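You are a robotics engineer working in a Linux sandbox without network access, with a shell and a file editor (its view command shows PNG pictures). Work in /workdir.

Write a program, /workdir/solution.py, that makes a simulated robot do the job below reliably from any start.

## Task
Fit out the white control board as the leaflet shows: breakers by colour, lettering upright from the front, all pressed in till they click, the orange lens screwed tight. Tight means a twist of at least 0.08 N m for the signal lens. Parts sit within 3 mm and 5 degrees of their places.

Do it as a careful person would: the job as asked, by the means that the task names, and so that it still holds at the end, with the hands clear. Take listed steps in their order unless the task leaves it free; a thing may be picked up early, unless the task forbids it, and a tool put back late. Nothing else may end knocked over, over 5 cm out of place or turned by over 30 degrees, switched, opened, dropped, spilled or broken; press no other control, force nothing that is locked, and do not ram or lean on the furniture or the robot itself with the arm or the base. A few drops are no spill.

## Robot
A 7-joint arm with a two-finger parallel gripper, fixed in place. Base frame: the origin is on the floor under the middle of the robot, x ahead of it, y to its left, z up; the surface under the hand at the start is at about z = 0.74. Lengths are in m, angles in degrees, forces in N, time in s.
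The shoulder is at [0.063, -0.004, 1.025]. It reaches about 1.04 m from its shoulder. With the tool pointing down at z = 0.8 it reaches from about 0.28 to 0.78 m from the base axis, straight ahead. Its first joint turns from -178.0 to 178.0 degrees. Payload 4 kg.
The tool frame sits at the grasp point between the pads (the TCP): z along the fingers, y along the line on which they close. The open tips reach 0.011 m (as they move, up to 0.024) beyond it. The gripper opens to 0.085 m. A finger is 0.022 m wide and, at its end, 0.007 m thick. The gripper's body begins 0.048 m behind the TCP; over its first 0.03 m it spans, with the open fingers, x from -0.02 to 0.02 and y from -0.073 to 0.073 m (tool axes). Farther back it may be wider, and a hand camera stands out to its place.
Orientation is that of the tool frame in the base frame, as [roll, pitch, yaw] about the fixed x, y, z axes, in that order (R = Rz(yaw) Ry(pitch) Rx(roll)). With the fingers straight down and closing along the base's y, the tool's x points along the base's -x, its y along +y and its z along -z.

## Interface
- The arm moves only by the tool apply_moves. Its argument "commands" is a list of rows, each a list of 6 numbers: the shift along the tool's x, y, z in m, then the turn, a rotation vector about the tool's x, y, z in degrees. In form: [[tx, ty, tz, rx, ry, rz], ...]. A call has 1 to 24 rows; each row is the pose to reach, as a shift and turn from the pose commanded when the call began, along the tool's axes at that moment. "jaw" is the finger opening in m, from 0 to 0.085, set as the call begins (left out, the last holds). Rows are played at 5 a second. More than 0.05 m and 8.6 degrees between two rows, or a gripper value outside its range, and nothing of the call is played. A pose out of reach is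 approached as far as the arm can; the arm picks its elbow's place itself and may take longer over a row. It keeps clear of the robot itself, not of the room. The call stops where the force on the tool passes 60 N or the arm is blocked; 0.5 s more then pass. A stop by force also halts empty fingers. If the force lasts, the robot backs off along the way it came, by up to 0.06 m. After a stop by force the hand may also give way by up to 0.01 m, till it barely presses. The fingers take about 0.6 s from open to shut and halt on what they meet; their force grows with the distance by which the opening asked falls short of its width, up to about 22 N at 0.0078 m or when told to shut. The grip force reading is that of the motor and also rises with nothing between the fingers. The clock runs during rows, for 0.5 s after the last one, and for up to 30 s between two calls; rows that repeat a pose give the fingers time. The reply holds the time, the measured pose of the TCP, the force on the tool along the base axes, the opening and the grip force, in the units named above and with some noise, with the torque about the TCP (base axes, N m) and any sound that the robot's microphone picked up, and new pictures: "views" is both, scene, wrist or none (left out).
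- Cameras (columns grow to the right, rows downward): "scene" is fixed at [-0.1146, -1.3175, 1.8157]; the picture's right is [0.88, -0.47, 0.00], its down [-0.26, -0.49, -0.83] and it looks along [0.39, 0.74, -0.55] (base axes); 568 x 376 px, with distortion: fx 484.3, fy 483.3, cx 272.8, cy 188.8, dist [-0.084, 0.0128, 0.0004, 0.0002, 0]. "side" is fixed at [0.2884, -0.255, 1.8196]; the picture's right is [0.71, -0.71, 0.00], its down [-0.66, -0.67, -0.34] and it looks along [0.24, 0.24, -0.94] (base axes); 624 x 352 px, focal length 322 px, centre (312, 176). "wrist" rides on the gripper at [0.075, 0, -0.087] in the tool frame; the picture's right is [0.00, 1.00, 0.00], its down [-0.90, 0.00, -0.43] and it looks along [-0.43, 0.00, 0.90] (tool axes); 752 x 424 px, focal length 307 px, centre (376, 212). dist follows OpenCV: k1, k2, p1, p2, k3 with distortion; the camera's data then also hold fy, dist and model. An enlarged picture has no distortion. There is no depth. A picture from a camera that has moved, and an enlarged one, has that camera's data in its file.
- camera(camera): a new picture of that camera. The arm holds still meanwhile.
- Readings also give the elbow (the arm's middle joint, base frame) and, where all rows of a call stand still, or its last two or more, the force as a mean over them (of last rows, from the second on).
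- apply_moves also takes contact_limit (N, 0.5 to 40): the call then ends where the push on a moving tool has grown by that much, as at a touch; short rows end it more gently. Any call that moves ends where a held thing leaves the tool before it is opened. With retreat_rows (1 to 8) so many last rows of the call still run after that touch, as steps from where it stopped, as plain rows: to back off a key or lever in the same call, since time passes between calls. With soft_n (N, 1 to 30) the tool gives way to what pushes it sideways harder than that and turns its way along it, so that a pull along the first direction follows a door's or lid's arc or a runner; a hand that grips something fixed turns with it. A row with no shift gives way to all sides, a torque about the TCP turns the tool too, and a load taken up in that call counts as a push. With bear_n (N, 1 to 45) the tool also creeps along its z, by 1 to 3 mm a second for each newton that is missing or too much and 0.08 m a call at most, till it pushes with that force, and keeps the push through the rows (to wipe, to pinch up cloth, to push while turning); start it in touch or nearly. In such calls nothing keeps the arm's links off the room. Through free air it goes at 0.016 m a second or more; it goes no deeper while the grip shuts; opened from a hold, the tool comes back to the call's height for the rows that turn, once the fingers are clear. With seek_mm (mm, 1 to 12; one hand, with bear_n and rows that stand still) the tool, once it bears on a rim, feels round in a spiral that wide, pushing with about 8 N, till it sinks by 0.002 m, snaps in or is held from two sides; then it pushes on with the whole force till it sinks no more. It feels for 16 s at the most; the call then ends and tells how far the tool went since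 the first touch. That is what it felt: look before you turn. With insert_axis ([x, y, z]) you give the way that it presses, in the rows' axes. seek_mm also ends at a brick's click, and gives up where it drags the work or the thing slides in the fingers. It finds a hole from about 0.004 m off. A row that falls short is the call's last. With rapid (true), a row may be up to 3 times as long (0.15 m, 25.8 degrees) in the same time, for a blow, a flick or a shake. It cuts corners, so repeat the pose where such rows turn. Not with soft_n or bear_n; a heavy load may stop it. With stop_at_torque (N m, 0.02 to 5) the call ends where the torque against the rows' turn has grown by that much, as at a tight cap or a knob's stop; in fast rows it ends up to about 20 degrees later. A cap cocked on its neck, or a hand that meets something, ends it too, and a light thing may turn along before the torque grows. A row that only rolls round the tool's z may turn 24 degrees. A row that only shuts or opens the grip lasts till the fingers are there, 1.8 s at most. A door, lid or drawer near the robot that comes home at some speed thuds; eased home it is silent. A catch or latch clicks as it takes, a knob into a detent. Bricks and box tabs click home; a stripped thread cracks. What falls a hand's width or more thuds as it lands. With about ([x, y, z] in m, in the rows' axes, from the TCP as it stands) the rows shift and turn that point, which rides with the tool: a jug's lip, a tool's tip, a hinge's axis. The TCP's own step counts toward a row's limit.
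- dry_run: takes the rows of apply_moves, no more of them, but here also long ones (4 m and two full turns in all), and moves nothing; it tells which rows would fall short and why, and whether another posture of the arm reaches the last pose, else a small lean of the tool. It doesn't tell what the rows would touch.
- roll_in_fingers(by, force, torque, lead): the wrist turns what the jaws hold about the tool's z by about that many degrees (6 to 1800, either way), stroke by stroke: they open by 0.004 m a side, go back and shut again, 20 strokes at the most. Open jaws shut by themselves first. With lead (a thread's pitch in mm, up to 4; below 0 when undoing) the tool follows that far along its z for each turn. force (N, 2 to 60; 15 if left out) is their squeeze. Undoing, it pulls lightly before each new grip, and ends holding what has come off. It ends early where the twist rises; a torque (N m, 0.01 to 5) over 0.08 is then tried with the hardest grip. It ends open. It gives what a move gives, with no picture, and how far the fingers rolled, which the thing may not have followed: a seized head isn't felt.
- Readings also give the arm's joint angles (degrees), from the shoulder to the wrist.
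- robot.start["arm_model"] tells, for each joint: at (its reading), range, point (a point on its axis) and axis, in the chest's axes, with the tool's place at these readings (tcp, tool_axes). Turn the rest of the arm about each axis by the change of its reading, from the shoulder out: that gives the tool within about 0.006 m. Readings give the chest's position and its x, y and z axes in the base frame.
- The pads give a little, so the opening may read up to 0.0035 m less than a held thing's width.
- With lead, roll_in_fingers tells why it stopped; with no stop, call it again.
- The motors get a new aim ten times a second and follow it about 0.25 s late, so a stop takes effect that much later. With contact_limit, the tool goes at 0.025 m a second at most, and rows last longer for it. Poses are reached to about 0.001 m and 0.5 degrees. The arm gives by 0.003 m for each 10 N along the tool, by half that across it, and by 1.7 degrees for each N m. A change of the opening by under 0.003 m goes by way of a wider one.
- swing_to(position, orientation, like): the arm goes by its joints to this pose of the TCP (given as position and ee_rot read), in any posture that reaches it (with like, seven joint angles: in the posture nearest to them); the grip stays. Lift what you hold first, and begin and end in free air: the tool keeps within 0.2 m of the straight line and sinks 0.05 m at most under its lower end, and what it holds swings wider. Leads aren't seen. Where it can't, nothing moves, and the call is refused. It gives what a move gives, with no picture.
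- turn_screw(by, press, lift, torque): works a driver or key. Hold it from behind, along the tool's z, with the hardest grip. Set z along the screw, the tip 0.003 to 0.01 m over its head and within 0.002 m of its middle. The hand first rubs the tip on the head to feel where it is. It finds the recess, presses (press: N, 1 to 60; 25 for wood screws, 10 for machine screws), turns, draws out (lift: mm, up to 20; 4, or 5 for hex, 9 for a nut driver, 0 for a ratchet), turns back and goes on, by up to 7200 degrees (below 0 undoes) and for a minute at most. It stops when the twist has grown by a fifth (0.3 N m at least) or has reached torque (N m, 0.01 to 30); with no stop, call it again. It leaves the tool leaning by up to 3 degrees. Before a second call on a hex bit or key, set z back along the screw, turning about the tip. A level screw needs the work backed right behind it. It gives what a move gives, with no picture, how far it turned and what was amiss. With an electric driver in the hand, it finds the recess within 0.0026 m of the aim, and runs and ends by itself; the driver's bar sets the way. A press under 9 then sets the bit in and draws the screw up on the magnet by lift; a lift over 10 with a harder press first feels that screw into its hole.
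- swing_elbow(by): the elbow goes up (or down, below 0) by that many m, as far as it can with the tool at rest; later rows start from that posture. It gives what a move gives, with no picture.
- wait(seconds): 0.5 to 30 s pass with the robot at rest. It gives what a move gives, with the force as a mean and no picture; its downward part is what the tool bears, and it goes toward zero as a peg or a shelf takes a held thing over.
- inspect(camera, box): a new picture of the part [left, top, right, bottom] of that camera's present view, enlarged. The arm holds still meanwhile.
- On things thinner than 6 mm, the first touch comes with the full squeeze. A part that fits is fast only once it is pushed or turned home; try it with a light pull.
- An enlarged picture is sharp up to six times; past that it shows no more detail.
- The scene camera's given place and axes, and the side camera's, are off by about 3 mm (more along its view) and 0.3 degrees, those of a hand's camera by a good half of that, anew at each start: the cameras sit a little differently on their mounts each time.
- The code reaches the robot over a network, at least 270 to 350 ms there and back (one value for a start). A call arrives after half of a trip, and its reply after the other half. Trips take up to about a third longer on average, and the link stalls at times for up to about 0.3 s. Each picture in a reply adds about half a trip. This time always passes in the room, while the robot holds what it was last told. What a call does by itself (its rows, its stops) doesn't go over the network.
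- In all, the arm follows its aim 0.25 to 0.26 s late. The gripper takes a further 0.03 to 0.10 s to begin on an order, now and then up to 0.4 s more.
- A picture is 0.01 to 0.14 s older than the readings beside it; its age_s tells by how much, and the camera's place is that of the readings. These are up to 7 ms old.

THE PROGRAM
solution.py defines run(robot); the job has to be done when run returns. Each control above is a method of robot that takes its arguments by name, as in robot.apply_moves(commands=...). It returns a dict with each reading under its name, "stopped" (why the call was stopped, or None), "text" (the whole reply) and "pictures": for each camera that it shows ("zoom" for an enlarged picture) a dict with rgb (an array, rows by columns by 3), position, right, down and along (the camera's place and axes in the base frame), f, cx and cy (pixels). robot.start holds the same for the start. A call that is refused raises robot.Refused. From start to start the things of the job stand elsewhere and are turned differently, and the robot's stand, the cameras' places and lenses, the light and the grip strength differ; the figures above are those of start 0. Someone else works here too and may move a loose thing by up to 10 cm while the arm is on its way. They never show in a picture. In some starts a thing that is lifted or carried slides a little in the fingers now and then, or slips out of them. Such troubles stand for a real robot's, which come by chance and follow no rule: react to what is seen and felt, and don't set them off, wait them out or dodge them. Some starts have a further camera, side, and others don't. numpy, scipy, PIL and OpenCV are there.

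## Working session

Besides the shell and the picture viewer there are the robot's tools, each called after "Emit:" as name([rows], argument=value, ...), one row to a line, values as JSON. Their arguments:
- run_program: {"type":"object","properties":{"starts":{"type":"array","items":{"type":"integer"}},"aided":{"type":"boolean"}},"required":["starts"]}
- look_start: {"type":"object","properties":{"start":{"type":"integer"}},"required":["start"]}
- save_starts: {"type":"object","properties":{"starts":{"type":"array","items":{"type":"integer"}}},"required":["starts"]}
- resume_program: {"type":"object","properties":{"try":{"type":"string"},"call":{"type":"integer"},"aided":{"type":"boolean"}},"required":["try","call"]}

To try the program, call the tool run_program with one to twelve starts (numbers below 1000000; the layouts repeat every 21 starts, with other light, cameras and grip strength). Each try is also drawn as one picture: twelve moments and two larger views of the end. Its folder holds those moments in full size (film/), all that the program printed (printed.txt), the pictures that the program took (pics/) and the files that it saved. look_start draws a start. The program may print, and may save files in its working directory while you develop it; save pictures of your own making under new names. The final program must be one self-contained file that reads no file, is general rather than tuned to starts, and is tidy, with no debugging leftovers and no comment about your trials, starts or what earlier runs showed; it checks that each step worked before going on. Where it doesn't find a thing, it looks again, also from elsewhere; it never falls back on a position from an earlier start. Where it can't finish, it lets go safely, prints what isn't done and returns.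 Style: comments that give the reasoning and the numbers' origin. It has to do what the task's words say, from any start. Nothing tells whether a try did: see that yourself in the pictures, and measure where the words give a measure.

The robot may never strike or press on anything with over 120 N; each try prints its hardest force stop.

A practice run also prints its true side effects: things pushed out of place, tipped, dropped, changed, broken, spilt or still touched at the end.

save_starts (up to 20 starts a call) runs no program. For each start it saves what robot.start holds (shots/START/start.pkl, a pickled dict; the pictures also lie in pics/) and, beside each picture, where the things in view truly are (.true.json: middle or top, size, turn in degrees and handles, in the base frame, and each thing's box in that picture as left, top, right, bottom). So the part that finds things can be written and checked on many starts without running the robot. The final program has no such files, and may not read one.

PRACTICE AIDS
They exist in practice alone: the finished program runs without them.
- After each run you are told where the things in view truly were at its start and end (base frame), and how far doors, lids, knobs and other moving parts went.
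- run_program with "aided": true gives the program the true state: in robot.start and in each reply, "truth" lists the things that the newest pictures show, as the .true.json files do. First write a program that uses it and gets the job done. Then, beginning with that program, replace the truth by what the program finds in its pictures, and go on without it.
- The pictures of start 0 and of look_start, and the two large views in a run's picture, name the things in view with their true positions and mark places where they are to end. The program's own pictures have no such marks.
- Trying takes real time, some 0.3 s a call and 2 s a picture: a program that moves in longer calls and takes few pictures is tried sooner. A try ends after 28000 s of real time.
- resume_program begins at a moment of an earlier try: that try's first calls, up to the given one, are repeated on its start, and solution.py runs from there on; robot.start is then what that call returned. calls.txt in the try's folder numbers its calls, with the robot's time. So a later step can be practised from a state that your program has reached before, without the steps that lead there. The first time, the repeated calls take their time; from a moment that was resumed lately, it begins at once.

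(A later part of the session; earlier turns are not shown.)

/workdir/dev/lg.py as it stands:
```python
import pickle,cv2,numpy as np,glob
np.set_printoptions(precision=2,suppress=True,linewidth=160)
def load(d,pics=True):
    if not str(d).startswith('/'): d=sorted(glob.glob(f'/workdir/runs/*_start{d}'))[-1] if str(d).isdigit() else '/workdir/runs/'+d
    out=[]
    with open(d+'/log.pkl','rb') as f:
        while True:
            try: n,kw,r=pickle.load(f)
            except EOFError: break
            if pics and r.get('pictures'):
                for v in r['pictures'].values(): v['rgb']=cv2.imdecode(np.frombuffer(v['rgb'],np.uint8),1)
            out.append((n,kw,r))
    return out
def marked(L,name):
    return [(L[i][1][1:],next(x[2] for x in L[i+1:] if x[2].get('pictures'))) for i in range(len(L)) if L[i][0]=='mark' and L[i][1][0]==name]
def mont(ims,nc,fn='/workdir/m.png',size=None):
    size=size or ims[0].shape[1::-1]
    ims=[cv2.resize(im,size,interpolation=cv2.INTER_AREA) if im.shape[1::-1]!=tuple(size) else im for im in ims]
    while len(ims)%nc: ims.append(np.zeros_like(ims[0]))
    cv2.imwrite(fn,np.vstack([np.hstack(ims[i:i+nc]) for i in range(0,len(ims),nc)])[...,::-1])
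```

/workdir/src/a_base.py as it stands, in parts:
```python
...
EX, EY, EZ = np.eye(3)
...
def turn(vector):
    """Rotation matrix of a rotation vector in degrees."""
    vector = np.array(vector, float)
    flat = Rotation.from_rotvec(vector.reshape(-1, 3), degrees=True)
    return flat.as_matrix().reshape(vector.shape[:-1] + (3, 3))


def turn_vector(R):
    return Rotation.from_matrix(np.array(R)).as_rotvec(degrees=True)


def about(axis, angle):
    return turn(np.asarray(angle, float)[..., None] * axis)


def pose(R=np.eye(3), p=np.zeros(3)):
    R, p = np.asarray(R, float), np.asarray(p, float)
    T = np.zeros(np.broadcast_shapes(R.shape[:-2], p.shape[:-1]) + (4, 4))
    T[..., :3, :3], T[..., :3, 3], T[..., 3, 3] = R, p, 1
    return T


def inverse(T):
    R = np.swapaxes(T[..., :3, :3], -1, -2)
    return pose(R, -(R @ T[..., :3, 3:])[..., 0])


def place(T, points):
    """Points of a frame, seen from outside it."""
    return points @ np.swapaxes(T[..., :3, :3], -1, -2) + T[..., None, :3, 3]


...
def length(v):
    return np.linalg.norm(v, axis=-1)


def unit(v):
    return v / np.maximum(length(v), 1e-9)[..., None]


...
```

```bash
cd /workdir; cat > src/b_models.py <<'E'


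# ------------------------------------------------------------------ models

# How each surface looks once the picture is balanced so that the grey table
# reads (1, 1, 1): its red, green and blue when lit from above, the spread of
# its hue, and the least and most brightness that shade and gloss give it.
PALETTE = {
    'table': ((1.00, 1.00, 1.00), 0.016, 0.65, 1.25),
    'wood': ((1.36, 1.13, 0.80), 0.022, 0.55, 1.25),
    'white': ((1.70, 1.67, 1.61), 0.020, 0.70, 1.25),
    'black': ((0.45, 0.44, 0.44), 0.030, 0.35, 1.35),
    'grey': ((1.02, 1.03, 1.12), 0.018, 0.50, 1.35),
    'metal': ((1.00, 1.00, 1.02), 0.028, 0.35, 1.80),
    'red': ((1.45, 0.36, 0.38), 0.090, 0.50, 1.50),
    'orange': ((1.85, 0.90, 0.36), 0.055, 0.40, 1.30),
    'yellow': ((1.80, 1.52, 0.42), 0.050, 0.40, 1.30),
    'green': ((0.45, 1.25, 0.62), 0.065, 0.40, 1.35),
    'blue': ((0.30, 0.50, 1.50), 0.090, 0.45, 1.50),
    'purple': ((0.74, 0.58, 1.27), 0.045, 0.45, 1.50),
}
COLOUR = {name: index for index, name in enumerate(PALETTE)}
CORNERS = np.array(list(itertools.product((-1.0, 1.0), repeat=3)))


class Piece:
    """A convex piece of one colour, given by points on its hull.
    A trim piece (port, fin, dot) sits on its part's top face."""

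    def __init__(self, colour, cloud, trim=False):
        self.colour, self.cloud, self.trim = COLOUR[colour], np.array(cloud, float), trim
        low, high = self.cloud.min(0), self.cloud.max(0)
        self.centre, self.half = (low + high) / 2, (high - low) / 2


def block(colour, centre, size, radius=0.0, trim=False):
    """A box with its edges rounded."""
    inner = CORNERS * (np.array(size) / 2 - radius)
    if radius:
        octant = unit(np.array(list(itertools.product((0.0, 1.0), repeat=3))[1:]))
        inner = (inner[:, None] + radius * CORNERS[:, None] * octant).reshape(-1, 3)
    return Piece(colour, inner + centre, trim)


def round_piece(colour, x, y, profile, sides=24, trim=False):
    """An upright solid of revolution from (radius, height) pairs."""
    angles = np.arange(sides) * 2 * np.pi / sides
    return Piece(colour, [(x + r * np.cos(a), y + r * np.sin(a), z)
                          for r, z in profile for a in angles], trim)


class Boxes:
    """Oriented boxes: what can be bumped into, and what hides things."""

    def __init__(self, poses=(), halves=()):
        self.poses = np.reshape(poses, (-1, 4, 4))
        self.halves = np.reshape(halves, (-1, 3))

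    @staticmethod
    def round(pieces):
        return Boxes([pose(p=p.centre) for p in pieces], [p.half for p in pieces])

    def __add__(self, other):
        return Boxes(np.r_[self.poses, other.poses], np.r_[self.halves, other.halves])

    def at(self, T):
        return Boxes(T @ self.poses, self.halves)

    def corners(self):
        return place(self.poses, CORNERS * self.halves[:, None])

    def near(self, point, radius):
        local = place(inverse(self.poses), point[None])[:, 0]
        keep = length(np.maximum(np.abs(local) - self.halves, 0)) < radius
        return Boxes(self.poses[keep], self.halves[keep])

    def hide(self, eye, points, shrink):
        """Which points lie behind one of the boxes, each a little shrunk."""
        into = inverse(self.poses)
        start = place(into, eye[None])
        ray = place(into, points) - start
        ray[ray == 0] = 1e-9
        half = np.maximum(self.halves - shrink, 0)[:, None]
        a, b = (-half - start) / ray, (half - start) / ray
        enter, leave = np.minimum(a, b).max(-1), np.maximum(a, b).min(-1)
        return ((enter < leave) & (enter < 1) & (leave > 0)).any(0)


class Model:
    """A kind of part. Its origin is the middle of the body; z is up and x runs
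    along the lettering. Sizes were measured in close pictures."""

    def __init__(self, name, pieces, key, twins):
        self.name, self.pieces, self.key = name, pieces, COLOUR[key]
        self.half = pieces[0].half
        self.boxes = Boxes.round([p for p in pieces if not p.trim])
        self.cloud = np.vstack([p.cloud for p in pieces])
        self.foot, self.top = self.cloud[:, 2].min(), self.cloud[:, 2].max()
        # Turns about z that leave the part looking the same.
        self.twins = pose(about(EZ, np.arange(twins) * 360 / twins))
        self.is_round = twins > 2
        self.spread_spots()

    def spread_spots(self):
        """Spots all over the surface, each with its normal, colour and weight.
        Trim is weighted up: it alone tells a part's front from its back."""
        spots = []
        for piece in self.pieces:
            if self.is_round:
                spots += self.round_spots(piece)
                continue
            pitch = 4.0 if piece.trim else max(4.0, length(self.half) / 6.5)
            for axis, sign in [(2, 1)] if piece.trim else itertools.product(range(3), (-1, 1)):
                counts = np.maximum(np.round(2 * piece.half / pitch), 1).astype(int)
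                counts[axis] = 1
                cells = 2 * piece.half / counts
                weight = np.prod(np.delete(cells, axis)) * (3 if piece.trim else 1)
                normal = sign * np.eye(3)[axis]
                for cell in np.ndindex(*counts):
                    spot = piece.centre - piece.half + cells * np.add(cell, 0.5)
                    spot += normal * piece.half
                    probe = spot + 0.2 * normal
                    if not any(np.all(np.abs(probe - other.centre) < other.half)
                               for other in self.pieces):
                        spots.append((*spot, *normal, piece.colour, weight))
        spots = np.array(spots, np.float32)
        self.spots, self.normals = spots[:, :3], spots[:, 3:6]
        self.spot_colours, self.weights = spots[:, 6].astype(int), spots[:, 7]

    @staticmethod
    def round_spots(piece):
        """The corner points of a round piece serve as its spots."""
        area = 4 * np.pi * piece.half[0] * piece.half[2] / len(piece.cloud[::2])
        return [(*(0.95 * p), *unit(p), piece.colour, area) for p in piece.cloud[::2]]


def module(name, colour, size, ports, port_y, key):
    """A box with a row of ports along the front of its top face."""
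    pitch = (size[0] - 12) / len(ports)
    trim = [block(port, ((i - (len(ports) - 1) / 2) * pitch, port_y, size[2] / 2 + 0.4),
                  (0.84 * pitch, 9, 0.8), trim=True) for i, port in enumerate(ports)]
    return Model(name, [block(colour, (0, 0, 0), size, 2.0)] + trim, key, 1)


def controller():
    fins = [block('white', (5 * i, 0, 13), (2, 28, 2), trim=True) for i in range(-3, 4)]
    dots = [round_piece('red' if x * y > 0 else 'white', x, y, [(3.5, 12), (3.5, 13)], 12, True)
            for x in (-27, 27) for y in (-8, 8)]
    return Model('speed controller', [block('black', (0, 0, 0), (70, 34, 24), 2.0)] + fins + dots,
                 'red', 2)


def breaker(colour):
    return Model(colour + ' breaker',
                 [block(colour, (0, 0, 0), (30, 10, 26), 2.0),
                  block('metal', (0, 0, -17), (22, 4, 8)),
                  block(colour, (0, 0, -16), (8, 5, 6))], colour, 2)


def lens():
    profile = [(8, -18.5), (16, -18.5), (16, -11), (16, -4.5), (15, 2), (14.5, 8),
               (11.5, 13), (7, 17), (2, 18.5)]
    return Model('signal lens', [round_piece('orange', 0, 0, profile, 25)], 'orange', 24)


COMPUTER = module('computer', 'grey', (84, 56, 24), ('black', 'yellow', 'black', 'green'),
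                  -17.5, 'green')
REGULATOR = module('regulator', 'blue', (44, 32, 20), ('white', 'red'), -7.5, 'blue')
RADIO = module('radio', 'purple', (70, 44, 20), ('white', 'white', 'black'), -12.8, 'purple')
LENS, CONTROLLER = lens(), controller()
ORANGE, GREEN, YELLOW = (breaker(colour) for colour in ('orange', 'green', 'yellow'))
BREAKERS = (ORANGE, GREEN, YELLOW)

# The board's frame has its origin on the white plate under the middle of the
# power block, x away from the side marked FRONT and y to the left.
PLATE_Z, WOOD_TOP, TABLE_TOP = 759.0, -8.0, -19.0
FRAME_HEIGHT, SLOT_TOP, SOCKET = 6.0, 22.0, (126.0, -144.0)


class Seat:
    """Where a part belongs: its pose when home, and the height of the rim that
    its foot has to pass, both in the board's frame."""

    def __init__(self, model, x, y, foot, rim, yaw):
        self.model, self.rim = model, rim
        self.pose = pose(about(EZ, yaw), (x, y, foot - model.foot))


def leaflet_steps():
    """The leaflet's steps in their order, with its plan of breaker colours.
    Lettering runs along -y, which is upright from the front."""
    def framed(model, x, y):
        return Seat(model, x, y, 0.5, FRAME_HEIGHT, -90)

    def slotted(model, *spots):
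        return [Seat(model, x, y, 14.5, SLOT_TOP, 0) for x, y in spots]

    return ([framed(COMPUTER, 126, 122), framed(REGULATOR, 126, 32), framed(RADIO, 126, -52),
             Seat(LENS, *SOCKET, 20, 26, 0)]
            + [framed(CONTROLLER, x, y) for x in (32, -34) for y in (122, -122)]
            + slotted(ORANGE, (30, 39), (30, -39), (-30, 39), (-30, -39))
            + slotted(GREEN, (30, 13), (-30, -13))
            + slotted(YELLOW, (30, -13), (-30, 13)))


SEATS = leaflet_steps()
# The breakers come in holders on the wood, four on either side of the plate.
HOLDERS = [(-68, side * y) for side in (1, -1) for y in (235, 275, 315, 355)]


def frame_walls(seat):
    """A frame's four walls: 3 mm thick, 0.3 mm off the part, chamfered inside."""
    half = seat.model.half[1::-1] + 0.3
    section = [(0, 0), (3, 0), (3, FRAME_HEIGHT), (1.2, FRAME_HEIGHT), (0, FRAME_HEIGHT - 1.8)]
    walls = []
    for axis, sign in itertools.product((0, 1), (-1, 1)):
        cloud = np.array([(sign * (half[axis] + out), end * (half[1 - axis] + 3), z)
                          for out, z in section for end in (-1, 1)])
        walls.append(Piece('black', cloud[:, [axis, 1 - axis, 2]] + [*seat.pose[:2, 3], 0]))
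    return walls


WOOD = block('wood', (45, 0, -13.5), (290, 780, 11))
PLATE = block('white', (48, 0, -4), (224, 356, 8))
# Black on white, these give the sharpest edges that the board has.
LANDMARKS = ([wall for seat in SEATS if seat.rim == FRAME_HEIGHT for wall in frame_walls(seat)]
             + [block('black', (0, 0, 6), (112, 112, 12), 2.0)])
FITTINGS = ([block('black', (*seat.pose[:2, 3], 17), (32.4, 14.6, 10))
             for seat in SEATS if seat.model in BREAKERS]
            + [block('black', (x, y, -3), (32.4, 14.6, 10)) for x, y in HOLDERS]
            + [round_piece('black', *SOCKET, [(18, 0), (18, 9)]),
               round_piece('black', *SOCKET, [(10, 9), (10, 18)]),
               round_piece('white', *SOCKET, [(5, 18), (5, 26)])])
FIXTURES = [WOOD, PLATE] + LANDMARKS + FITTINGS


def finger_tip(opening):
    """How far the tips reach past the TCP. They swing on 57.5 mm links, which
    gives the stated 11 mm when open and 24 mm when shut."""
    return 11 + np.sqrt(57.5 ** 2 - (opening / 2 - 5.7) ** 2) - 44


def span(x, y, z):
    """Centre and half size of the box between three pairs of bounds."""
    bounds = np.array([x, y, z], float)
    return bounds.mean(1), np.abs(bounds[:, 1] - bounds[:, 0]) / 2


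def finger_boxes(opening):
    """Tip, pad and knuckle of either finger, in the tool's frame."""
    tip, inner = finger_tip(opening), opening / 2
    spans = [span((-wide, wide), (side * inner, side * (inner + thick)), z)
             for side in (-1, 1) for wide, thick, z in (
                 (11, 7, (tip - 6.5, tip)), (11, 13, (tip - 38, tip - 6.5)),
                 (17, 22, (tip - 46, tip - 38)), (20, 33, (tip - 62, tip - 46)))]
    return Boxes([pose(p=c) for c, _ in spans], [h for _, h in spans])


def hand_boxes(opening):
    """The fingers, the gripper's body, the wrist and the camera."""
    spans = [span((-20, 20), (-73, 73), (-78, -48)), span((-46, 46), (-46, 46), (-300, -70)),
             span((-56, -30), (-18, 18), (-125, -83)), span((40, 100), (-47, 47), (-180, -78))]
    return finger_boxes(opening) + Boxes([pose(p=c) for c, _ in spans], [h for _, h in spans])
E
cat > src/c_sight.py <<'E'


# ------------------------------------------------------------------- sight

HIDDEN, UNKNOWN = len(PALETTE), len(PALETTE) + 1
LEVELS, LEVEL_STEP = 64, 0.04


def colour_table():
    """Log-likelihood of every quantised colour for every surface. The floor
    keeps glints, print and blur from counting for too much."""
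    rgb = (np.indices((LEVELS,) * 3).reshape(3, -1).T + 0.5) * LEVEL_STEP

    def hue(c):
        return np.stack([c[..., 0] - c[..., 1], c[..., 1] - c[..., 2]], -1) \
            / (c.sum(-1, keepdims=True) + 0.15)

    seen, bright = hue(rgb), rgb.mean(1)
    table = np.zeros((len(PALETTE) + 2, len(rgb)), np.float32)
    for index, (colour, spread, least, most) in enumerate(PALETTE.values()):
        colour = np.array(colour)
        shade = np.log(bright / colour.mean())
        off = np.maximum(np.maximum(np.log(least) - shade, shade - np.log(most)), 0)
        # Grain and quantising blur the hue of dark pixels most.
        wide = np.hypot(spread, 0.012 / bright)
        table[index] = np.maximum(-0.5 * (length(seen - hue(colour)) / wide) ** 2
                                  - 0.5 * (off / 0.1) ** 2, -4)
    return table


LIKELIHOOD = colour_table()


def hull(uv):
    return cv2.convexHull(uv.astype(np.float32), returnPoints=False)[:, 0]


class View:
    """One picture of the hand camera. Its place is taken from the TCP reading
    and the mount, which the board calibrates, rather than as given."""

    def __init__(self, picture, tool, opening, mount):
        self.rgb, self.f = picture['rgb'], picture['f']
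        self.middle = np.array([picture['cx'], picture['cy']]) - 0.5
        self.size = np.array(self.rgb.shape[1::-1])
        self.tool, self.opening = tool, opening
        self.anchor = pose(camera_axes(picture), tool[:3, 3])
        self.remount(mount)
        self.fingers = np.zeros(self.rgb.shape[:2], np.uint8)
        palm = Boxes(pose(p=(0, 0, -55)), (20, 60, 20))
        for corners in (finger_boxes(opening) + palm).at(tool).corners():
            self.fill(self.fingers, corners, 1)

    def remount(self, mount):
        self.pose = self.anchor @ mount
        self.eye = self.pose[:3, 3]
        lens = np.array([[self.f, 0, self.middle[0]], [0, self.f, self.middle[1]], [0, 0, 1]])
        self.matrix = lens @ inverse(self.pose)[:3]

    def project(self, points):
        """Pixel (column, row) and depth."""
        p = points @ self.matrix[:, :3].T + self.matrix[:, 3]
        depth = np.maximum(p[..., 2], 1.0)
        return p[..., :2] / depth[..., None], depth

    def rays(self, uv):
        """Directions of pixels, one unit deep."""
        flat = (uv - self.middle) / self.f
        return flat @ self.pose[:3, :2].T + self.pose[:3, 2]

    def on_level(self, uv, z):
        rays = self.rays(uv)
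        return self.eye + rays * ((z - self.eye[2]) / np.minimum(rays[..., 2], -1e-3))[..., None]

    def shows(self, uv, margin=2):
        inside = np.all((uv >= margin) & (uv <= self.size - 1 - margin), -1)
        u, v = np.moveaxis(np.clip(np.round(uv), 0, self.size - 1).astype(int), -1, 0)
        return inside & (self.fingers[v, u] == 0)

    def fill(self, canvas, cloud, value):
        uv, depth = self.project(cloud)
        if depth.min() > 5:
            cv2.fillConvexPoly(canvas, np.round(uv[hull(uv)] * 8).astype(np.int32),
                               int(value), shift=3)

    def sample(self, image, uv):
        uv = uv.astype(np.float32)
        return cv2.remap(image, uv[..., 0], uv[..., 1], cv2.INTER_LINEAR,
                         borderMode=cv2.BORDER_REPLICATE)

    def settle(self, board, leaflet, tint):
        """Work out what the picture would show without loose parts, and take
        its exposure from that. Returns the colour of the table in it."""
        self.scenery = np.full(self.rgb.shape[:2], COLOUR['table'], np.uint8)
        grid = np.indices(self.scenery.shape)[::-1].transpose(1, 2, 0)
        spot = place(inverse(board), self.on_level(grid, board[2, 3] + TABLE_TOP))
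        self.scenery[(np.abs(spot[..., 1]) > 580) | (np.abs(spot[..., 0] - 30) > 350)] = HIDDEN
        self.scenery[np.all(np.abs(spot[..., :2] - WOOD.centre[:2]) < WOOD.half[:2], -1)] = COLOUR['wood']
        for piece in FIXTURES:
            self.fill(self.scenery, place(board, piece.cloud), piece.colour)
        for corners in leaflet.corners():
            self.fill(self.scenery, corners, UNKNOWN)
        self.scenery[self.fingers > 0] = HIDDEN
        labels, rgb = self.scenery[::4, ::4], self.rgb[::4, ::4]
        plain = labels <= COLOUR['white']
        known = np.array([entry[0] for entry in PALETTE.values()])
        ratios = rgb[plain] / known[labels[plain]] if plain.sum() > 200 else np.full((1, 3), 130.0)
        # The plate is often burnt out, which spoils its hue.
        hues = ratios[labels[plain] != COLOUR['white']] if tint is None else tint[None]
        tint = np.median(hues / np.maximum(hues.mean(1, keepdims=True), 1), axis=0)
        tint = tint / tint.mean()
        smooth = cv2.GaussianBlur(self.rgb.astype(np.float32), (0, 0), 0.6)
        self.image = smooth / (tint * np.median(ratios.mean(1))).astype(np.float32)
        self.codes = colour_codes(self.image)
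        return tint


def camera_axes(picture):
    u, _, vt = np.linalg.svd(np.c_[picture['right'], picture['down'], picture['along']])
    return u @ vt


def colour_codes(image):
    levels = np.clip(image / LEVEL_STEP, 0, LEVELS - 1).astype(np.int32)
    return (levels[..., 0] * LEVELS + levels[..., 1]) * LEVELS + levels[..., 2]


def outline(view, pieces, T, spacing):
    """Points on the visible outlines of the pieces, in the model's frame, with
    their outward normals in the picture and their colours."""
    eye = place(inverse(T), view.eye[None])[0]
    drawn = []
    for piece in pieces:
        uv, depth = view.project(place(T, piece.cloud))
        seen_from_above = eye[2] - piece.centre[2] > 0.2 * length(eye)
        if depth.min() < 20 or (piece.trim and not seen_from_above):
            continue
        ring = hull(uv)
        if len(ring) > 2:
            sides = uv[np.roll(ring, -1)] - uv[ring]
            drawn.append((piece, ring, uv[ring], unit(sides[:, ::-1] * [1, -1]), length(sides),
                          spacing * view.f / depth.mean()))
    found = []
    for piece, ring, corners, normals, sides, step in drawn:
        ends = np.cumsum(sides)
        marks = np.linspace(0, ends[-1], max(int(ends[-1] / max(step, 2)), 8), endpoint=False)
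        side = np.searchsorted(ends, marks, 'right')
        t = 1 - (ends[side] - marks) / sides[side]
        a, b = piece.cloud[ring[side]], piece.cloud[np.roll(ring, -1)[side]]
        points = a + (b - a) * t[:, None]
        outside = view.project(place(T, points))[0] + normals[side]
        keep = view.shows(outside)
        for other, _, other_corners, other_normals, _, _ in drawn:
            if other is not piece and (other.trim or not piece.trim):
                offsets = outside @ other_normals.T - np.sum(other_corners * other_normals, 1)
                keep &= offsets.max(1) > 0.5
        found.append(np.c_[points, normals[side], np.full(len(side), piece.colour)][keep])
    found = np.vstack(found + [np.zeros((0, 6))])
    return found[:, :3], found[:, 3:5], found[:, 5].astype(int)


def find_edges(view, uv, normals, colours, reach):
    """Along each normal, the offset in pixels to the nearest strong step that
    has the right colour inside, and how far that step is to be trusted."""
    step = max(0.5, reach / 16)
    rise, clear = 2, 4
    count = int(np.ceil(reach / step)) + 1
    offsets = np.arange(-count - clear, count + clear + 1) * step
    profile = view.sample(view.image, uv[:, None] + normals[:, None] * offsets[:, None])
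    fits = LIKELIHOOD[colours[:, None], colour_codes(profile)]

    def at(values, by):
        return values[:, clear + by:values.shape[1] - clear + by]

    slope = length(at(profile, rise) - at(profile, -rise))
    inside, outside = at(fits, -clear), at(fits, clear)
    belief = np.exp(0.4 * inside) / (1 + np.exp(-2 * (inside - outside)))
    score = np.minimum(slope, 0.3 + 0.1 * slope) * belief
    score *= np.exp(-0.5 * (offsets[clear:-clear] / reach) ** 2)
    peak = (slope[:, 1:-1] >= slope[:, :-2]) & (slope[:, 1:-1] > slope[:, 2:])
    score = score[:, 1:-1] * peak
    best, rows = score.argmax(1) + 1, np.arange(len(uv))
    before, top, after = (slope[rows, best + by] for by in (-1, 0, 1))
    between = np.clip(0.5 * (before - after) / np.minimum(before - 2 * top + after, -1e-6), -1, 1)
    trust = np.clip((score[rows, best - 1] - 0.015) / 0.1, 0, 1)
    return offsets[clear + best] + between * step, trust


def edge_terms(view, pieces, T, reach, blockers, spacing):
    """For outline points: where they are, how their pixel offset to the edge
    found changes as they move, that offset, and a robust weight."""
    points, normals, colours = outline(view, pieces, T, spacing)
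    points = place(T, points)
    keep = ~blockers.hide(view.eye, points, 0.5)
    points, normals, colours = points[keep], normals[keep], colours[keep]
    if not len(points):
        return points, points, np.zeros(0), np.zeros(0), np.zeros(0)
    uv, depth = view.project(points)
    scale = view.f / np.median(depth)
    window = max(reach * scale, 2.0)
    offset, trust = find_edges(view, uv, normals, colours, window)
    slant = np.sum(normals * (uv - view.middle), 1) / view.f
    slope = (np.c_[normals, -slant] @ view.pose[:3, :3].T) * (view.f / depth)[:, None]
    # Neither the pixels nor the models are better than this.
    noise = np.hypot(0.35, 0.15 * scale)
    agrees = trust / (1 + (offset / max(noise, window / 3)) ** 2) ** 2
    return points, slope, offset, agrees / noise ** 2, agrees


def nudged(T, step):
    """T shifted, and turned about its own origin, both along the outer axes."""
    return pose(turn(step[3:]) @ T[:3, :3], T[:3, 3] + step[:3])


def motion_columns(points, slope, origin):
    return np.c_[slope, np.radians(np.cross(points - origin, slope))]
E
cat > src/d_board.py <<'E'


# --------------------------------------------------------------- the board

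def spot_board(view):
    """The board's rough pose, by matching a drawing of it at every turn against
    the picture laid flat on the plate's level. Also returns the correlation."""
    cell, reach = 4.0, 232
    xs, ys = np.arange(150, 1150, cell), np.arange(-750, 750, cell)
    grid = np.stack(np.broadcast_arrays(xs[:, None], ys, PLATE_Z + 3), -1)
    uv = view.project(grid)[0]
    # Blue sets the plate apart from the wood better than brightness does.
    flat = view.sample(cv2.GaussianBlur(view.rgb[..., 2].astype(np.float32), (0, 0), 1.2), uv)
    seen = view.shows(uv)
    flat[~seen] = np.median(flat[seen])
    best = (-1.0, None)
    for yaw in np.arange(-180, 180, 4.0):
        drawing = np.full((4 * reach // 2 + 4,) * 2, 0.45, np.float32)
        for piece in [PLATE] + LANDMARKS + FITTINGS[-3:-2]:
            corners = ((piece.cloud - PLATE.centre) @ about(EZ, yaw).T)[:, 1::-1] + reach + 2
            cv2.fillConvexPoly(drawing, np.round(corners[hull(corners)]).astype(np.int32),
                               1.0 if piece is PLATE else 0.25)
        drawing = cv2.resize(drawing, None, fx=1 / cell, fy=1 / cell, interpolation=cv2.INTER_AREA)
        _, score, _, (col, row) = cv2.minMaxLoc(
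            cv2.matchTemplate(flat, cv2.GaussianBlur(drawing, (0, 0), 0.8), cv2.TM_CCOEFF_NORMED))
        if score > best[0]:
            middle = np.array([xs[row] + reach, ys[col] + reach, PLATE_Z])
            best = (score, pose(about(EZ, yaw), middle) @ pose(p=PLATE.centre * [-1, -1, 0]))
    return best


def calibrate(views, board, mount):
    """Fit the board's pose and the camera's mount together to the board's
    edges. Turning the hand between views is what tells the two apart.
    Also returns the share of edge points that agree."""
    # Priors: the stated error of the mount; the board lies level on the table.
    firmness = 1 / np.array([50, 50, 1, 0.01, 0.01, 10, 3, 3, 3, 0.3, 0.3, 0.3]) ** 2
    total = np.zeros(12)
    total[2] = board[2, 3] - PLATE_Z
    for reach in (10, 8, 6, 4, 3, 2, 2, 1.5, 1.5, 1.5):
        normal, pull, shares = np.diag(firmness), -firmness * total, []
        for view in views:
            view.remount(mount)
            points, slope, offset, weight, agrees = edge_terms(view, LANDMARKS, board, reach, Boxes(), 6)
            of_camera = -motion_columns(points, slope, view.eye).reshape(-1, 2, 3) @ view.anchor[:3, :3]
            J = np.c_[motion_columns(points, slope, board[:3, 3]), of_camera.reshape(-1, 6)]
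            # Neighbouring points share their errors; a tenth of them count.
            normal += 0.1 * (J.T * weight) @ J
            pull += 0.1 * (J.T * weight) @ offset
            shares += list(agrees)
        step = np.linalg.solve(normal, pull)
        total += step
        board, mount = nudged(board, step[:6]), nudged(mount, step[6:])
    for view in views:
        view.remount(mount)
    return board, mount, np.mean(shares) if shares else 0.0
E
cat > dev/t1.py <<'E'
import sys,time,glob; sys.path.insert(0,'/workdir/dev')
from lg import *
for f in sorted(glob.glob('/workdir/src/[a-d]_*.py')): exec(open(f).read())
def tool(r): return pose(Rotation.from_euler('xyz', r['ee_rot'], degrees=True).as_matrix(), 1000*np.array(r['position']))
def mk(r,mount): return View(r['pictures']['wrist'],tool(r),1000*r['opening'],mount)
def calib(L,show=True):
    r=L[0][2]; p=r['pictures']['wrist']; mount=pose(p=camera_axes(p).T@(1000*(p['position']-r['position'])))
    t=time.time(); hv=mk(marked(L,'high')[0][1],mount); sc,board=spot_board(hv); b0=board; t1=time.time()
    V=[hv]+[mk(r,mount) for _,r in marked(L,'survey')]
    tint=hv.settle(board,Boxes(),None)
    for v in V[1:]: v.settle(board,Boxes(),tint)
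    board,mount,sh=calibrate(V,board,mount)
    B=[kw[1:] for n,kw,r in L if n=='mark' and kw[0]=='B'][0]
    if show: print('%.2f'%sc,b0[:2,3]-B,board[:3,3]-[*B,759],'%.2f'%turn_vector(board[:3,:3])[2],(inverse(V[1].tool)@V[1].pose)[:3,3],turn_vector(mount[:3,:3]),'%.2f'%sh,'%.1f %.1f'%(t1-t,time.time()-t1))
    return V,board,mount,tint
if __name__=='__main__':
    for s in range(21,40): print(s,end=' '); calib(load(s))
E
python3 dev/t1.py
```

```text
21 0.83 [ 2. -0.] [ 0.18  0.24 -0.5 ] 0.04 [ 75.64   1.07 -86.66] [-0.13  0.08 -0.11] 0.42 0.3 1.3
22 0.86 [-2. -2.] [-0.4  -0.33 -0.51] -0.01 [ 76.88  -0.1  -87.2 ] [-0.06 -0.06  0.06] 0.44 0.3 1.4
23 0.82 [-2. -2.] [ 0.19 -0.13 -0.56] 0.00 [ 77.12  -0.54 -87.06] [-0.07 -0.09 -0.15] 0.44 0.3 1.3
24 0.77 [-2. -8.] [ 0.42 -0.04 -0.62] -0.01 [ 76.8   -2.36 -86.77] [ 0.06 -0.34  0.02] 0.47 0.3 1.4
25 0.80 [-2.  0.] [ 0.03 -0.17 -0.42] -0.03 [ 75.03  -0.82 -86.63] [-0.07 -0.04  0.1 ] 0.55 0.3 1.4
26 0.78 [2. 4.] [ 0.08 -0.41 -0.67] 0.01 [ 73.22   3.23 -86.52] [-0.03  0.06 -0.04] 0.52 0.3 1.4
27 0.78 [-2.  4.] [ 0.24 -0.09 -0.17] -0.01 [ 77.21   0.69 -90.86] [-0.01  0.11  0.14] 0.60 0.3 1.3
28 0.83 [2. 0.] [ 0.2   0.1  -1.07] 0.02 [ 73.24  -1.73 -87.44] [-0.02  0.03  0.02] 0.48 0.5 1.4
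29 0.83 [2. 0.] [ 0.12 -0.36 -0.43] -0.01 [ 74.12   1.17 -86.61] [-0.02  0.07  0.02] 0.56 0.4 1.3
30 0.86 [-0.  0.] [ 0.51 -0.63 -0.35] -0.02 [ 77.08   0.34 -87.95] [-0.16  0.11 -0.07] 0.62 0.5 1.6
31 0.78 [-2. -4.] [-0.15  0.02 -0.9 ] 0.02 [ 76.51  -0.   -87.06] [ 0.08 -0.16  0.02] 0.43 0.3 1.3
32 0.81 [2. 0.] [ 0.24 -0.46 -0.4 ] -0.05 [ 74.18   1.01 -83.6 ] [-0.11 -0.08  0.1 ] 0.73 0.4 1.3
33 0.81 [2. 2.] [ 0.12 -0.08 -0.56] 0.01 [ 74.44   0.58 -87.53] [-0.    0.04 -0.07] 0.57 0.3 1.4
34 0.82 [ 2. -0.] [-0.02 -0.44 -0.39] 0.05 [ 73.61   0.64 -85.19] [ 0.11 -0.06 -0.01] 0.54 0.3 2.1
35 0.80 [-2.  0.] [-0.26  0.13  0.14] -0.01 [ 73.15  -0.59 -85.57] [ 0.09  0.13 -0.05] 0.72 0.3 1.4
36 0.84 [2. 0.] [-0.15 -0.43 -0.69] -0.02 [ 75.36   1.03 -87.39] [0.   0.01 0.02] 0.65 0.3 1.2
37 0.83 [-2.  0.] [ 0.36  0.05 -0.49] -0.02 [ 75.59   0.01 -84.48] [-0.15 -0.05  0.03] 0.44 0.3 1.3
38 0.83 [-2. -4.] [ 0.02 -0.31 -0.96] -0.01 [ 76.35  -1.41 -87.82] [-0.04 -0.12 -0.01] 0.46 0.4 1.5
39 0.78 [2. 0.] [ 0.15  0.19 -0.22] 0.03 [ 72.91  -1.08 -84.61] [-0.07 -0.01 -0.19] 0.51 0.4 2.6
```

```bash
cd /workdir; cat >> dev/t1.py <<'E'
def overlay(v,items,box=None,k=3,reach=None):
    box=box or (0,0,*v.size)
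    box=[int(b) for b in box]; pad=cv2.copyMakeBorder(v.rgb,300,300,300,300,0)
    im=cv2.resize(pad[box[1]+300:box[3]+300,box[0]+300:box[2]+300],None,fx=k,fy=k,interpolation=cv2.INTER_CUBIC)
    for pieces,T in items:
        P,N,C=outline(v,pieces,T,2.5); uv=v.project(place(T,P))[0]
        for p in ((uv+.5-box[:2])*k-.5): cv2.circle(im,tuple(np.round(p*8).astype(int)),8,(0,255,255),-1,cv2.LINE_AA,3)
    return im
E
cat > dev/t2.py <<'E'
from t1 import *
L=load(22); V,board,mount,tint=calib(L)
a=overlay(V[2],[(FIXTURES,board)],(230,30,560,400),2.5); b=overlay(V[1],[(FIXTURES,board)],(230,30,560,400),2.5)
mont([a,b],2)
E
cd dev; python3 t2.py
```

```text
0.86 [-2. -2.] [-0.4  -0.33 -0.51] -0.01 [ 76.88  -0.1  -87.2 ] [-0.06 -0.06  0.06] 0.44 0.3 1.4
```

View /workdir/m.png

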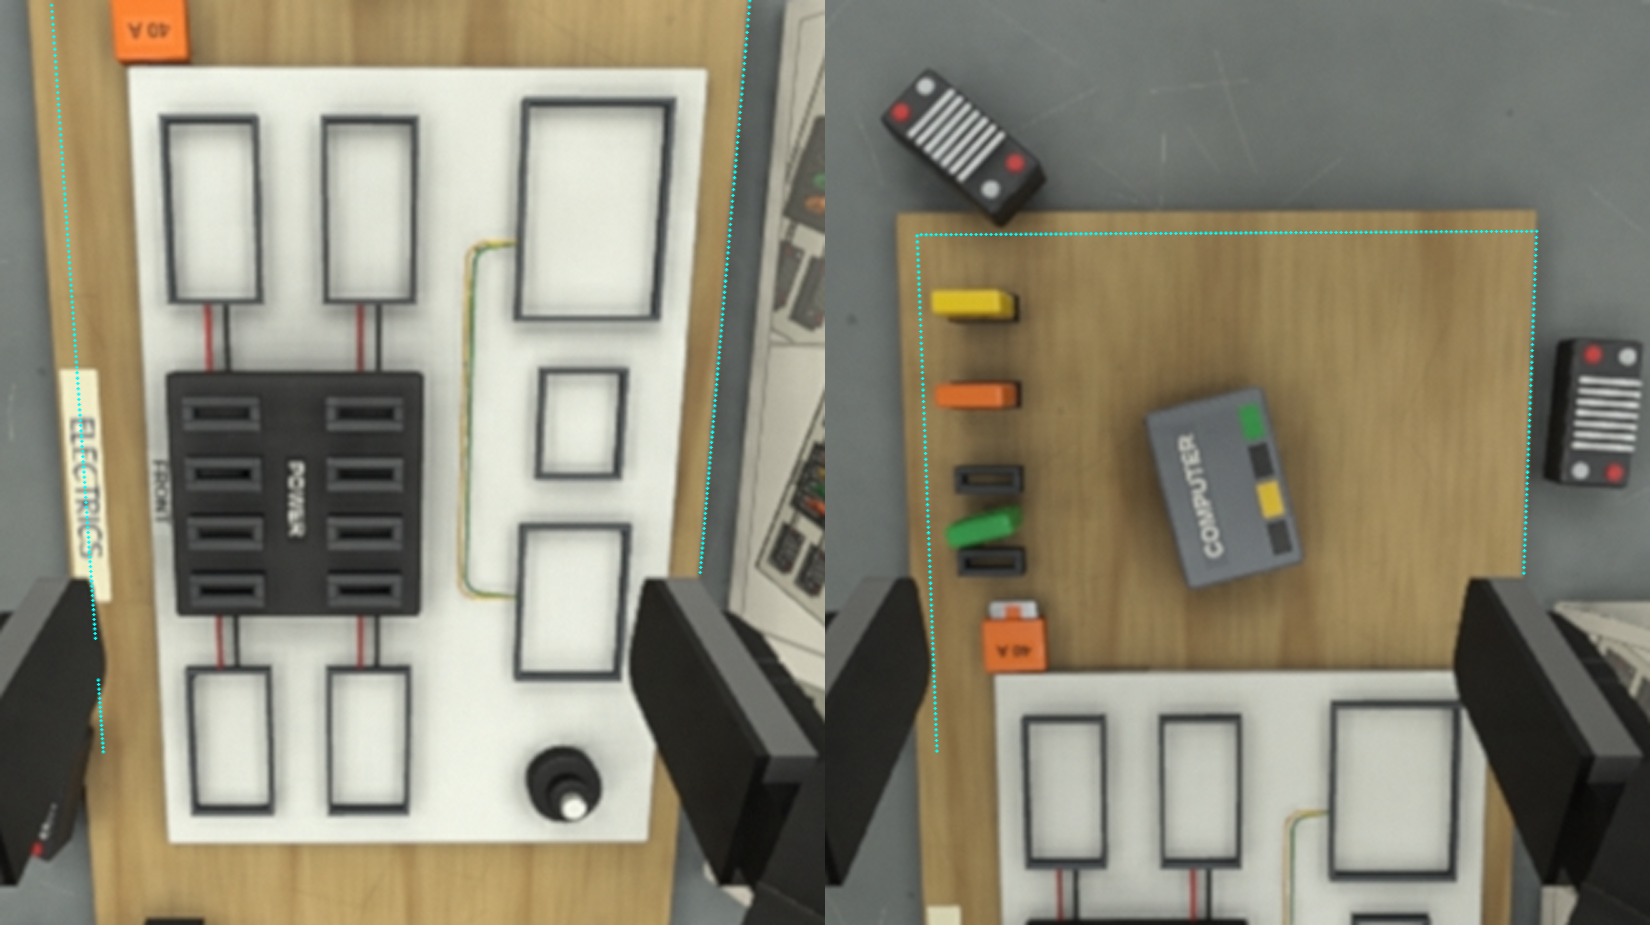

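```bash
cd /workdir; sed -i "s/block('wood', (45, 0, -13.5), (290, 780, 11))/block('wood', (40, 0, -13.5), (300, 800, 11))/" src/b_models.py; cat > dev/t3.py <<'E'
from t1 import *
S=[calib(load(s),False) for s in (25,27,29,30,32,33,35,36)]
def fitp(name,pieces,sel=None):
    N=np.eye(6)*1e-2; b=np.zeros(6); cl=np.vstack([p.cloud for p in pieces]); c=(cl.min(0)+cl.max(0))/2; h=(cl.max(0)-cl.min(0))/2; n=0
    for V,board,mount,tint in S:
        for v in V[1:]:
            P,sl,off,w,ag=edge_terms(v,pieces,board,4,Boxes(),3)
            loc=(place(inverse(board),P)-c)/h; loc[:,2]=(loc[:,2]+1)/2
            J=np.c_[sl[:,:2],sl[:,2]*(1-loc[:,2]),sl*loc]; N+=(J.T*w)@J; b+=(J.T*w)@off; n+=ag.sum()
    d=np.linalg.solve(N,b); print(name,'n %d'%n,'centre',c[:2]+d[:2],'size',2*(h[:2]+d[3:5]),'z',c[2]-h[2]+d[2],c[2]+h[2]+d[5])
fitp('wood',[WOOD]); fitp('plate',[PLATE]); fitp('block',LANDMARKS[-1:])
for i in range(7): fitp('frame',LANDMARKS[4*i:4*i+4])
fitp('socket',FITTINGS[-3:-2]); fitp('bulb',FITTINGS[-1:])
for i in (0,3,4,7): fitp('holder',FITTINGS[8+i:9+i])
# leaflet
from tri import tri
ims=[S[k][0][i].rgb for k,i in ((1,0),(1,2),(1,4),(1,1))]
mont(ims,2)
E
cd dev; python3 t3.py
```

```text
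wood n 4884 centre [40.06  0.22] size [298.82 798.95] z -14.628703001223194 -8.118846665167519
plate n 1328 centre [46.34  0.25] size [226.51 358.64] z -2.6178588518519934 -0.3026748886429354
block n 3235 centre [-0.01  0.04] size [111.49 111.52] z 0.7589351495833315 12.17811437744313
frame n 2887 centre [125.94 122.01] size [62.59 90.48] z 0.5034481636623335 5.657047735202405
frame n 1741 centre [126.    32.04] size [38.54 50.43] z 0.45798931302583606 5.3431619233751695
frame n 2396 centre [126.01 -52.05] size [50.62 76.48] z 0.3612869082404566 5.361341081861634
frame n 2770 centre [ 31.96 122.01] size [40.42 76.57] z 0.49378836017857336 5.544701608018733
frame n 2489 centre [  31.99 -122.01] size [40.48 76.53] z 0.44716346594551326 5.661842981260019
frame n 2975 centre [-34.02 122.03] size [40.43 76.57] z 0.4649894387837422 5.440778497813994
frame n 2760 centre [ -34.03 -122.04] size [40.44 76.52] z 0.463142865791036 5.576270576719993
socket n 401 centre [ 125.93 -143.04] size [35.37 35.48] z 1.4128049845467312 11.069679570093747
bulb n 51 centre [ 126.37 -143.23] size [9.25 9.63] z 21.071088448804908 25.344729162342016
holder n 219 centre [-68.02 235.12] size [31.02 13.51] z -7.481428708968283 1.8995569867533375
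holder n 89 centre [-68.15 355.18] size [31.12 14.03] z -8.021669469436489 2.1238365002658517
holder n 162 centre [ -67.97 -235.04] size [30.95 12.91] z -7.697294359353379 2.9047773052971078
holder n 108 centre [ -68.17 -355.02] size [30.92 13.9 ] z -8.771437067662822 2.030360118693266
```

View /workdir/m.png

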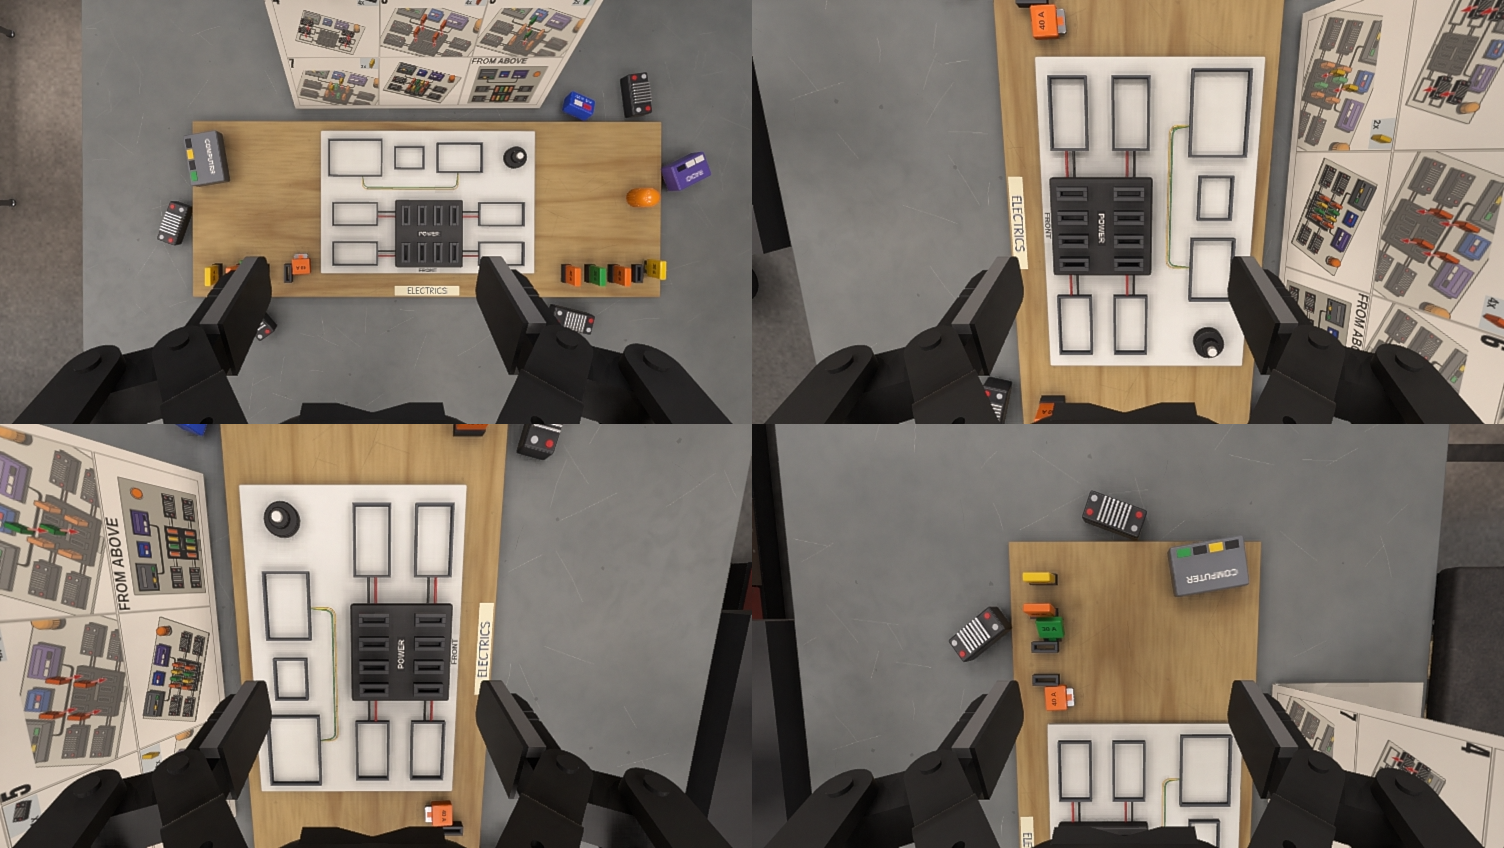

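```bash
cd /workdir; cat > dev/t4.py <<'E'
from t1 import *
V,board,mount,tint=calib(load(27),False); o=board[:3,3]
def tri(*obs):
    A=np.zeros((3,3));b=np.zeros(3)
    for v,uv in obs:
        d=unit(v.rays(np.array(uv,float)));M=np.eye(3)-np.outer(d,d);A+=M;b+=M@v.eye
    return np.linalg.solve(A,b)-o
BL=tri((V[0],(297,107)),(V[2],(548,37)),(V[1],(521,260))); BR=tri((V[0],(540,107)),(V[4],(203,50))); print(BL,BR)
for v,uv,y in ((V[0],(265,0),BL[1]),(V[1],(751,313),BL[1]),(V[0],(603,0),BR[1])):
    d=v.rays(np.array(uv,float)); print(v.eye+d*(y+o[1]-v.eye[1])/d[1]-o)
print(V[1].on_level(np.array([669,259.]),742)-o)
# rectify on the leaflet's plane, all starts
ims=[]
for s in range(21,40):
    V,board,mount,tint=calib(load(s),False)
    Y,S=np.meshgrid(np.arange(300,-300,-1.5),np.arange(170,-40,-1.5))
    P=np.stack([222+S*np.sin(np.radians(20)),Y,-17+S*np.cos(np.radians(20))],-1)
    im=V[0].sample(V[0].rgb,V[0].project(place(board,P))[0]); im[:,[67,333]]=255,0,0; im[113]=255,0,0; ims.append(im)
mont(ims,4)
E
cd dev; python3 t4.py; python3 - <<'E'
import cv2,numpy as np
cv2.imwrite('/workdir/m1.png',np.hstack([cv2.imread(f'/workdir/shots/{s}/pics/000_scene.png') for s in (6,2,9)]))
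E
```

```text
[225.1  219.94 -38.63] [ 214.23 -193.79  -11.45]
[289.41 219.94 146.5 ]
[324.95 219.94 132.82]
[ 298.66 -193.79  134.14]
[403.65 225.33 -16.83]
```

View /workdir/m.png

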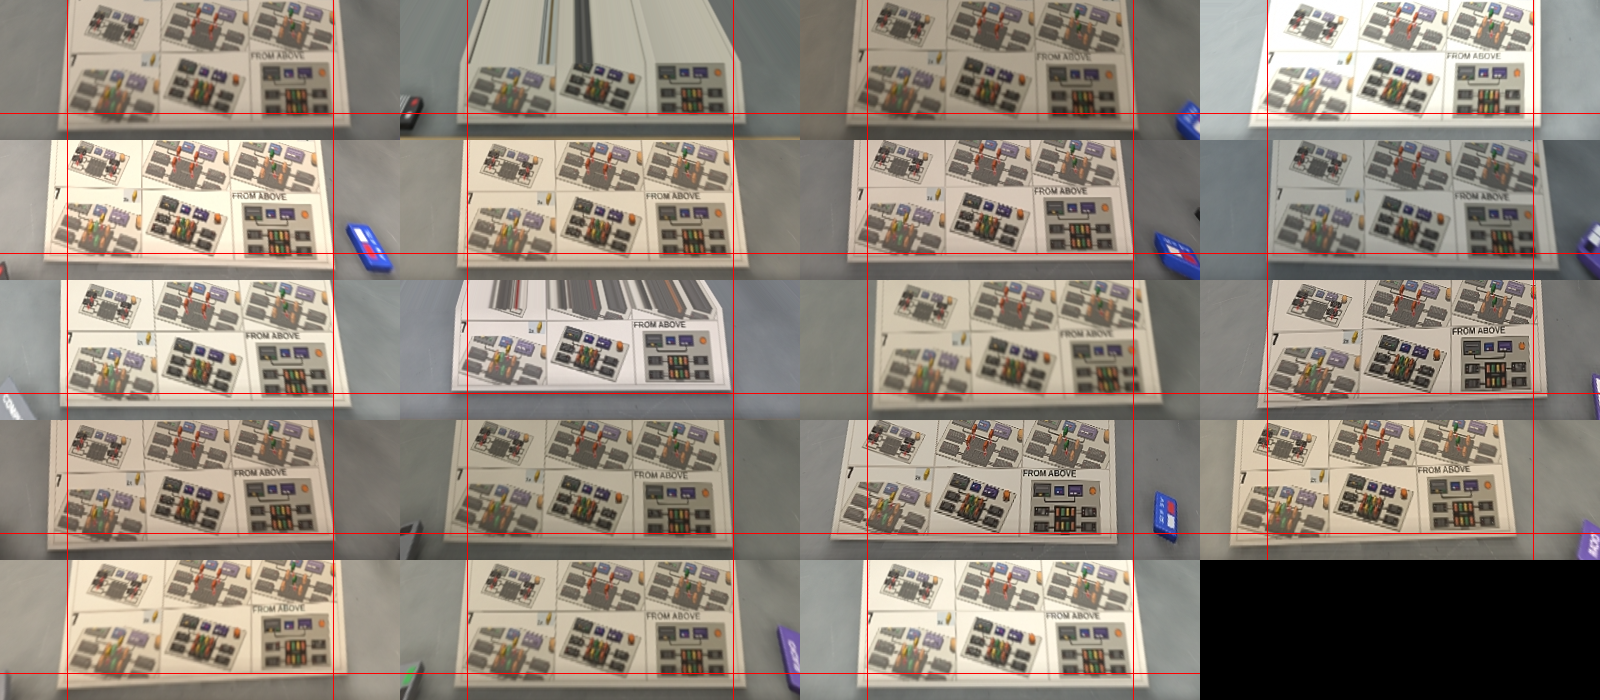

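View /workdir/m1.png

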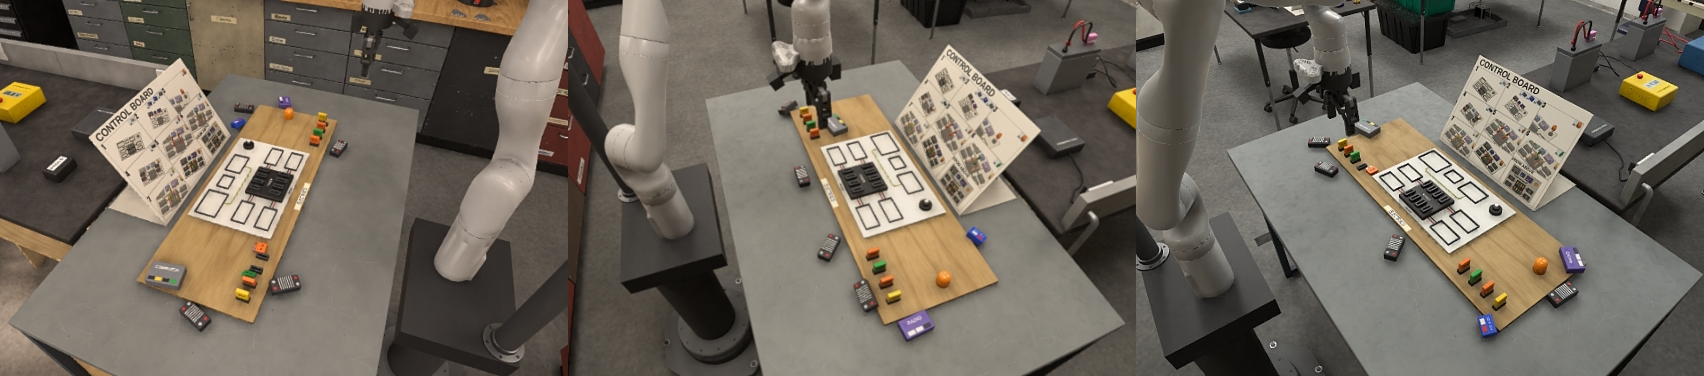

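```bash
cd /workdir; cat > dev/t5.py <<'E'
from t1 import *
import pickle
from scipy.optimize import least_squares
c=pickle.load(open('/workdir/shots/2/start.pkl','rb'))['pictures']['scene']; o=np.array([580,-40,759])
uv=np.array([(378,45),(473,127),(389,213),(325,121)],float)
n=cv2.undistortPoints(uv[:,None]+.5,np.array([[c['f'],0,c['cx']],[0,c['fy'],c['cy']],[0,0,1]]),np.array(c['dist']))[:,0]
def res(x):
    x0,y0,w,h,a=x; t=[x0+h*np.sin(np.radians(a)),0,-19+h*np.cos(np.radians(a))]
    P=np.array([[t[0],y0+w,t[2]],[t[0],y0-w,t[2]],[x0,y0-w,-19],[x0,y0+w,-19]])+o-c['position']*1e3
    Q=P@np.c_[c['right'],c['down'],c['along']]; return ((Q[:,:2]/Q[:,2:]-n)*480).ravel()
r=least_squares(res,[212,0,200,300,30]); print(r.x,r.fun)
V,board,mount,tint=calib(load(27),False); o=board[:3,3]
print(V[0].on_level(np.array([[297,107],[540,107.]]),741)-o, V[2].on_level(np.array([548,37.]),741)-o, V[4].on_level(np.array([203,50.]),741)-o, V[1].on_level(np.array([521,260.]),741)-o)
print(V[1].on_level(np.array([[1445-752,500-424],[790-752,600-424.]]),740)-o,V[0].on_level(np.array([[82,200.]]),740)-o)
E
cd dev; python3 t5.py
```

```text
[214.26  24.94 211.01 304.27  31.26] [ 2.14 -1.87 -1.7   1.32  0.69  0.05 -0.78  0.1 ]
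[[ 216.42  223.53  -17.83]
 [ 217.07 -197.93  -17.83]] [214.85 204.22 -17.83] [ 216.76 -195.19  -17.83] [215.99 224.46 -17.83]
[[ 415.51  450.13  -18.83]
 [-385.11  332.02  -18.83]] [[ 54.94 597.46 -18.83]]
```

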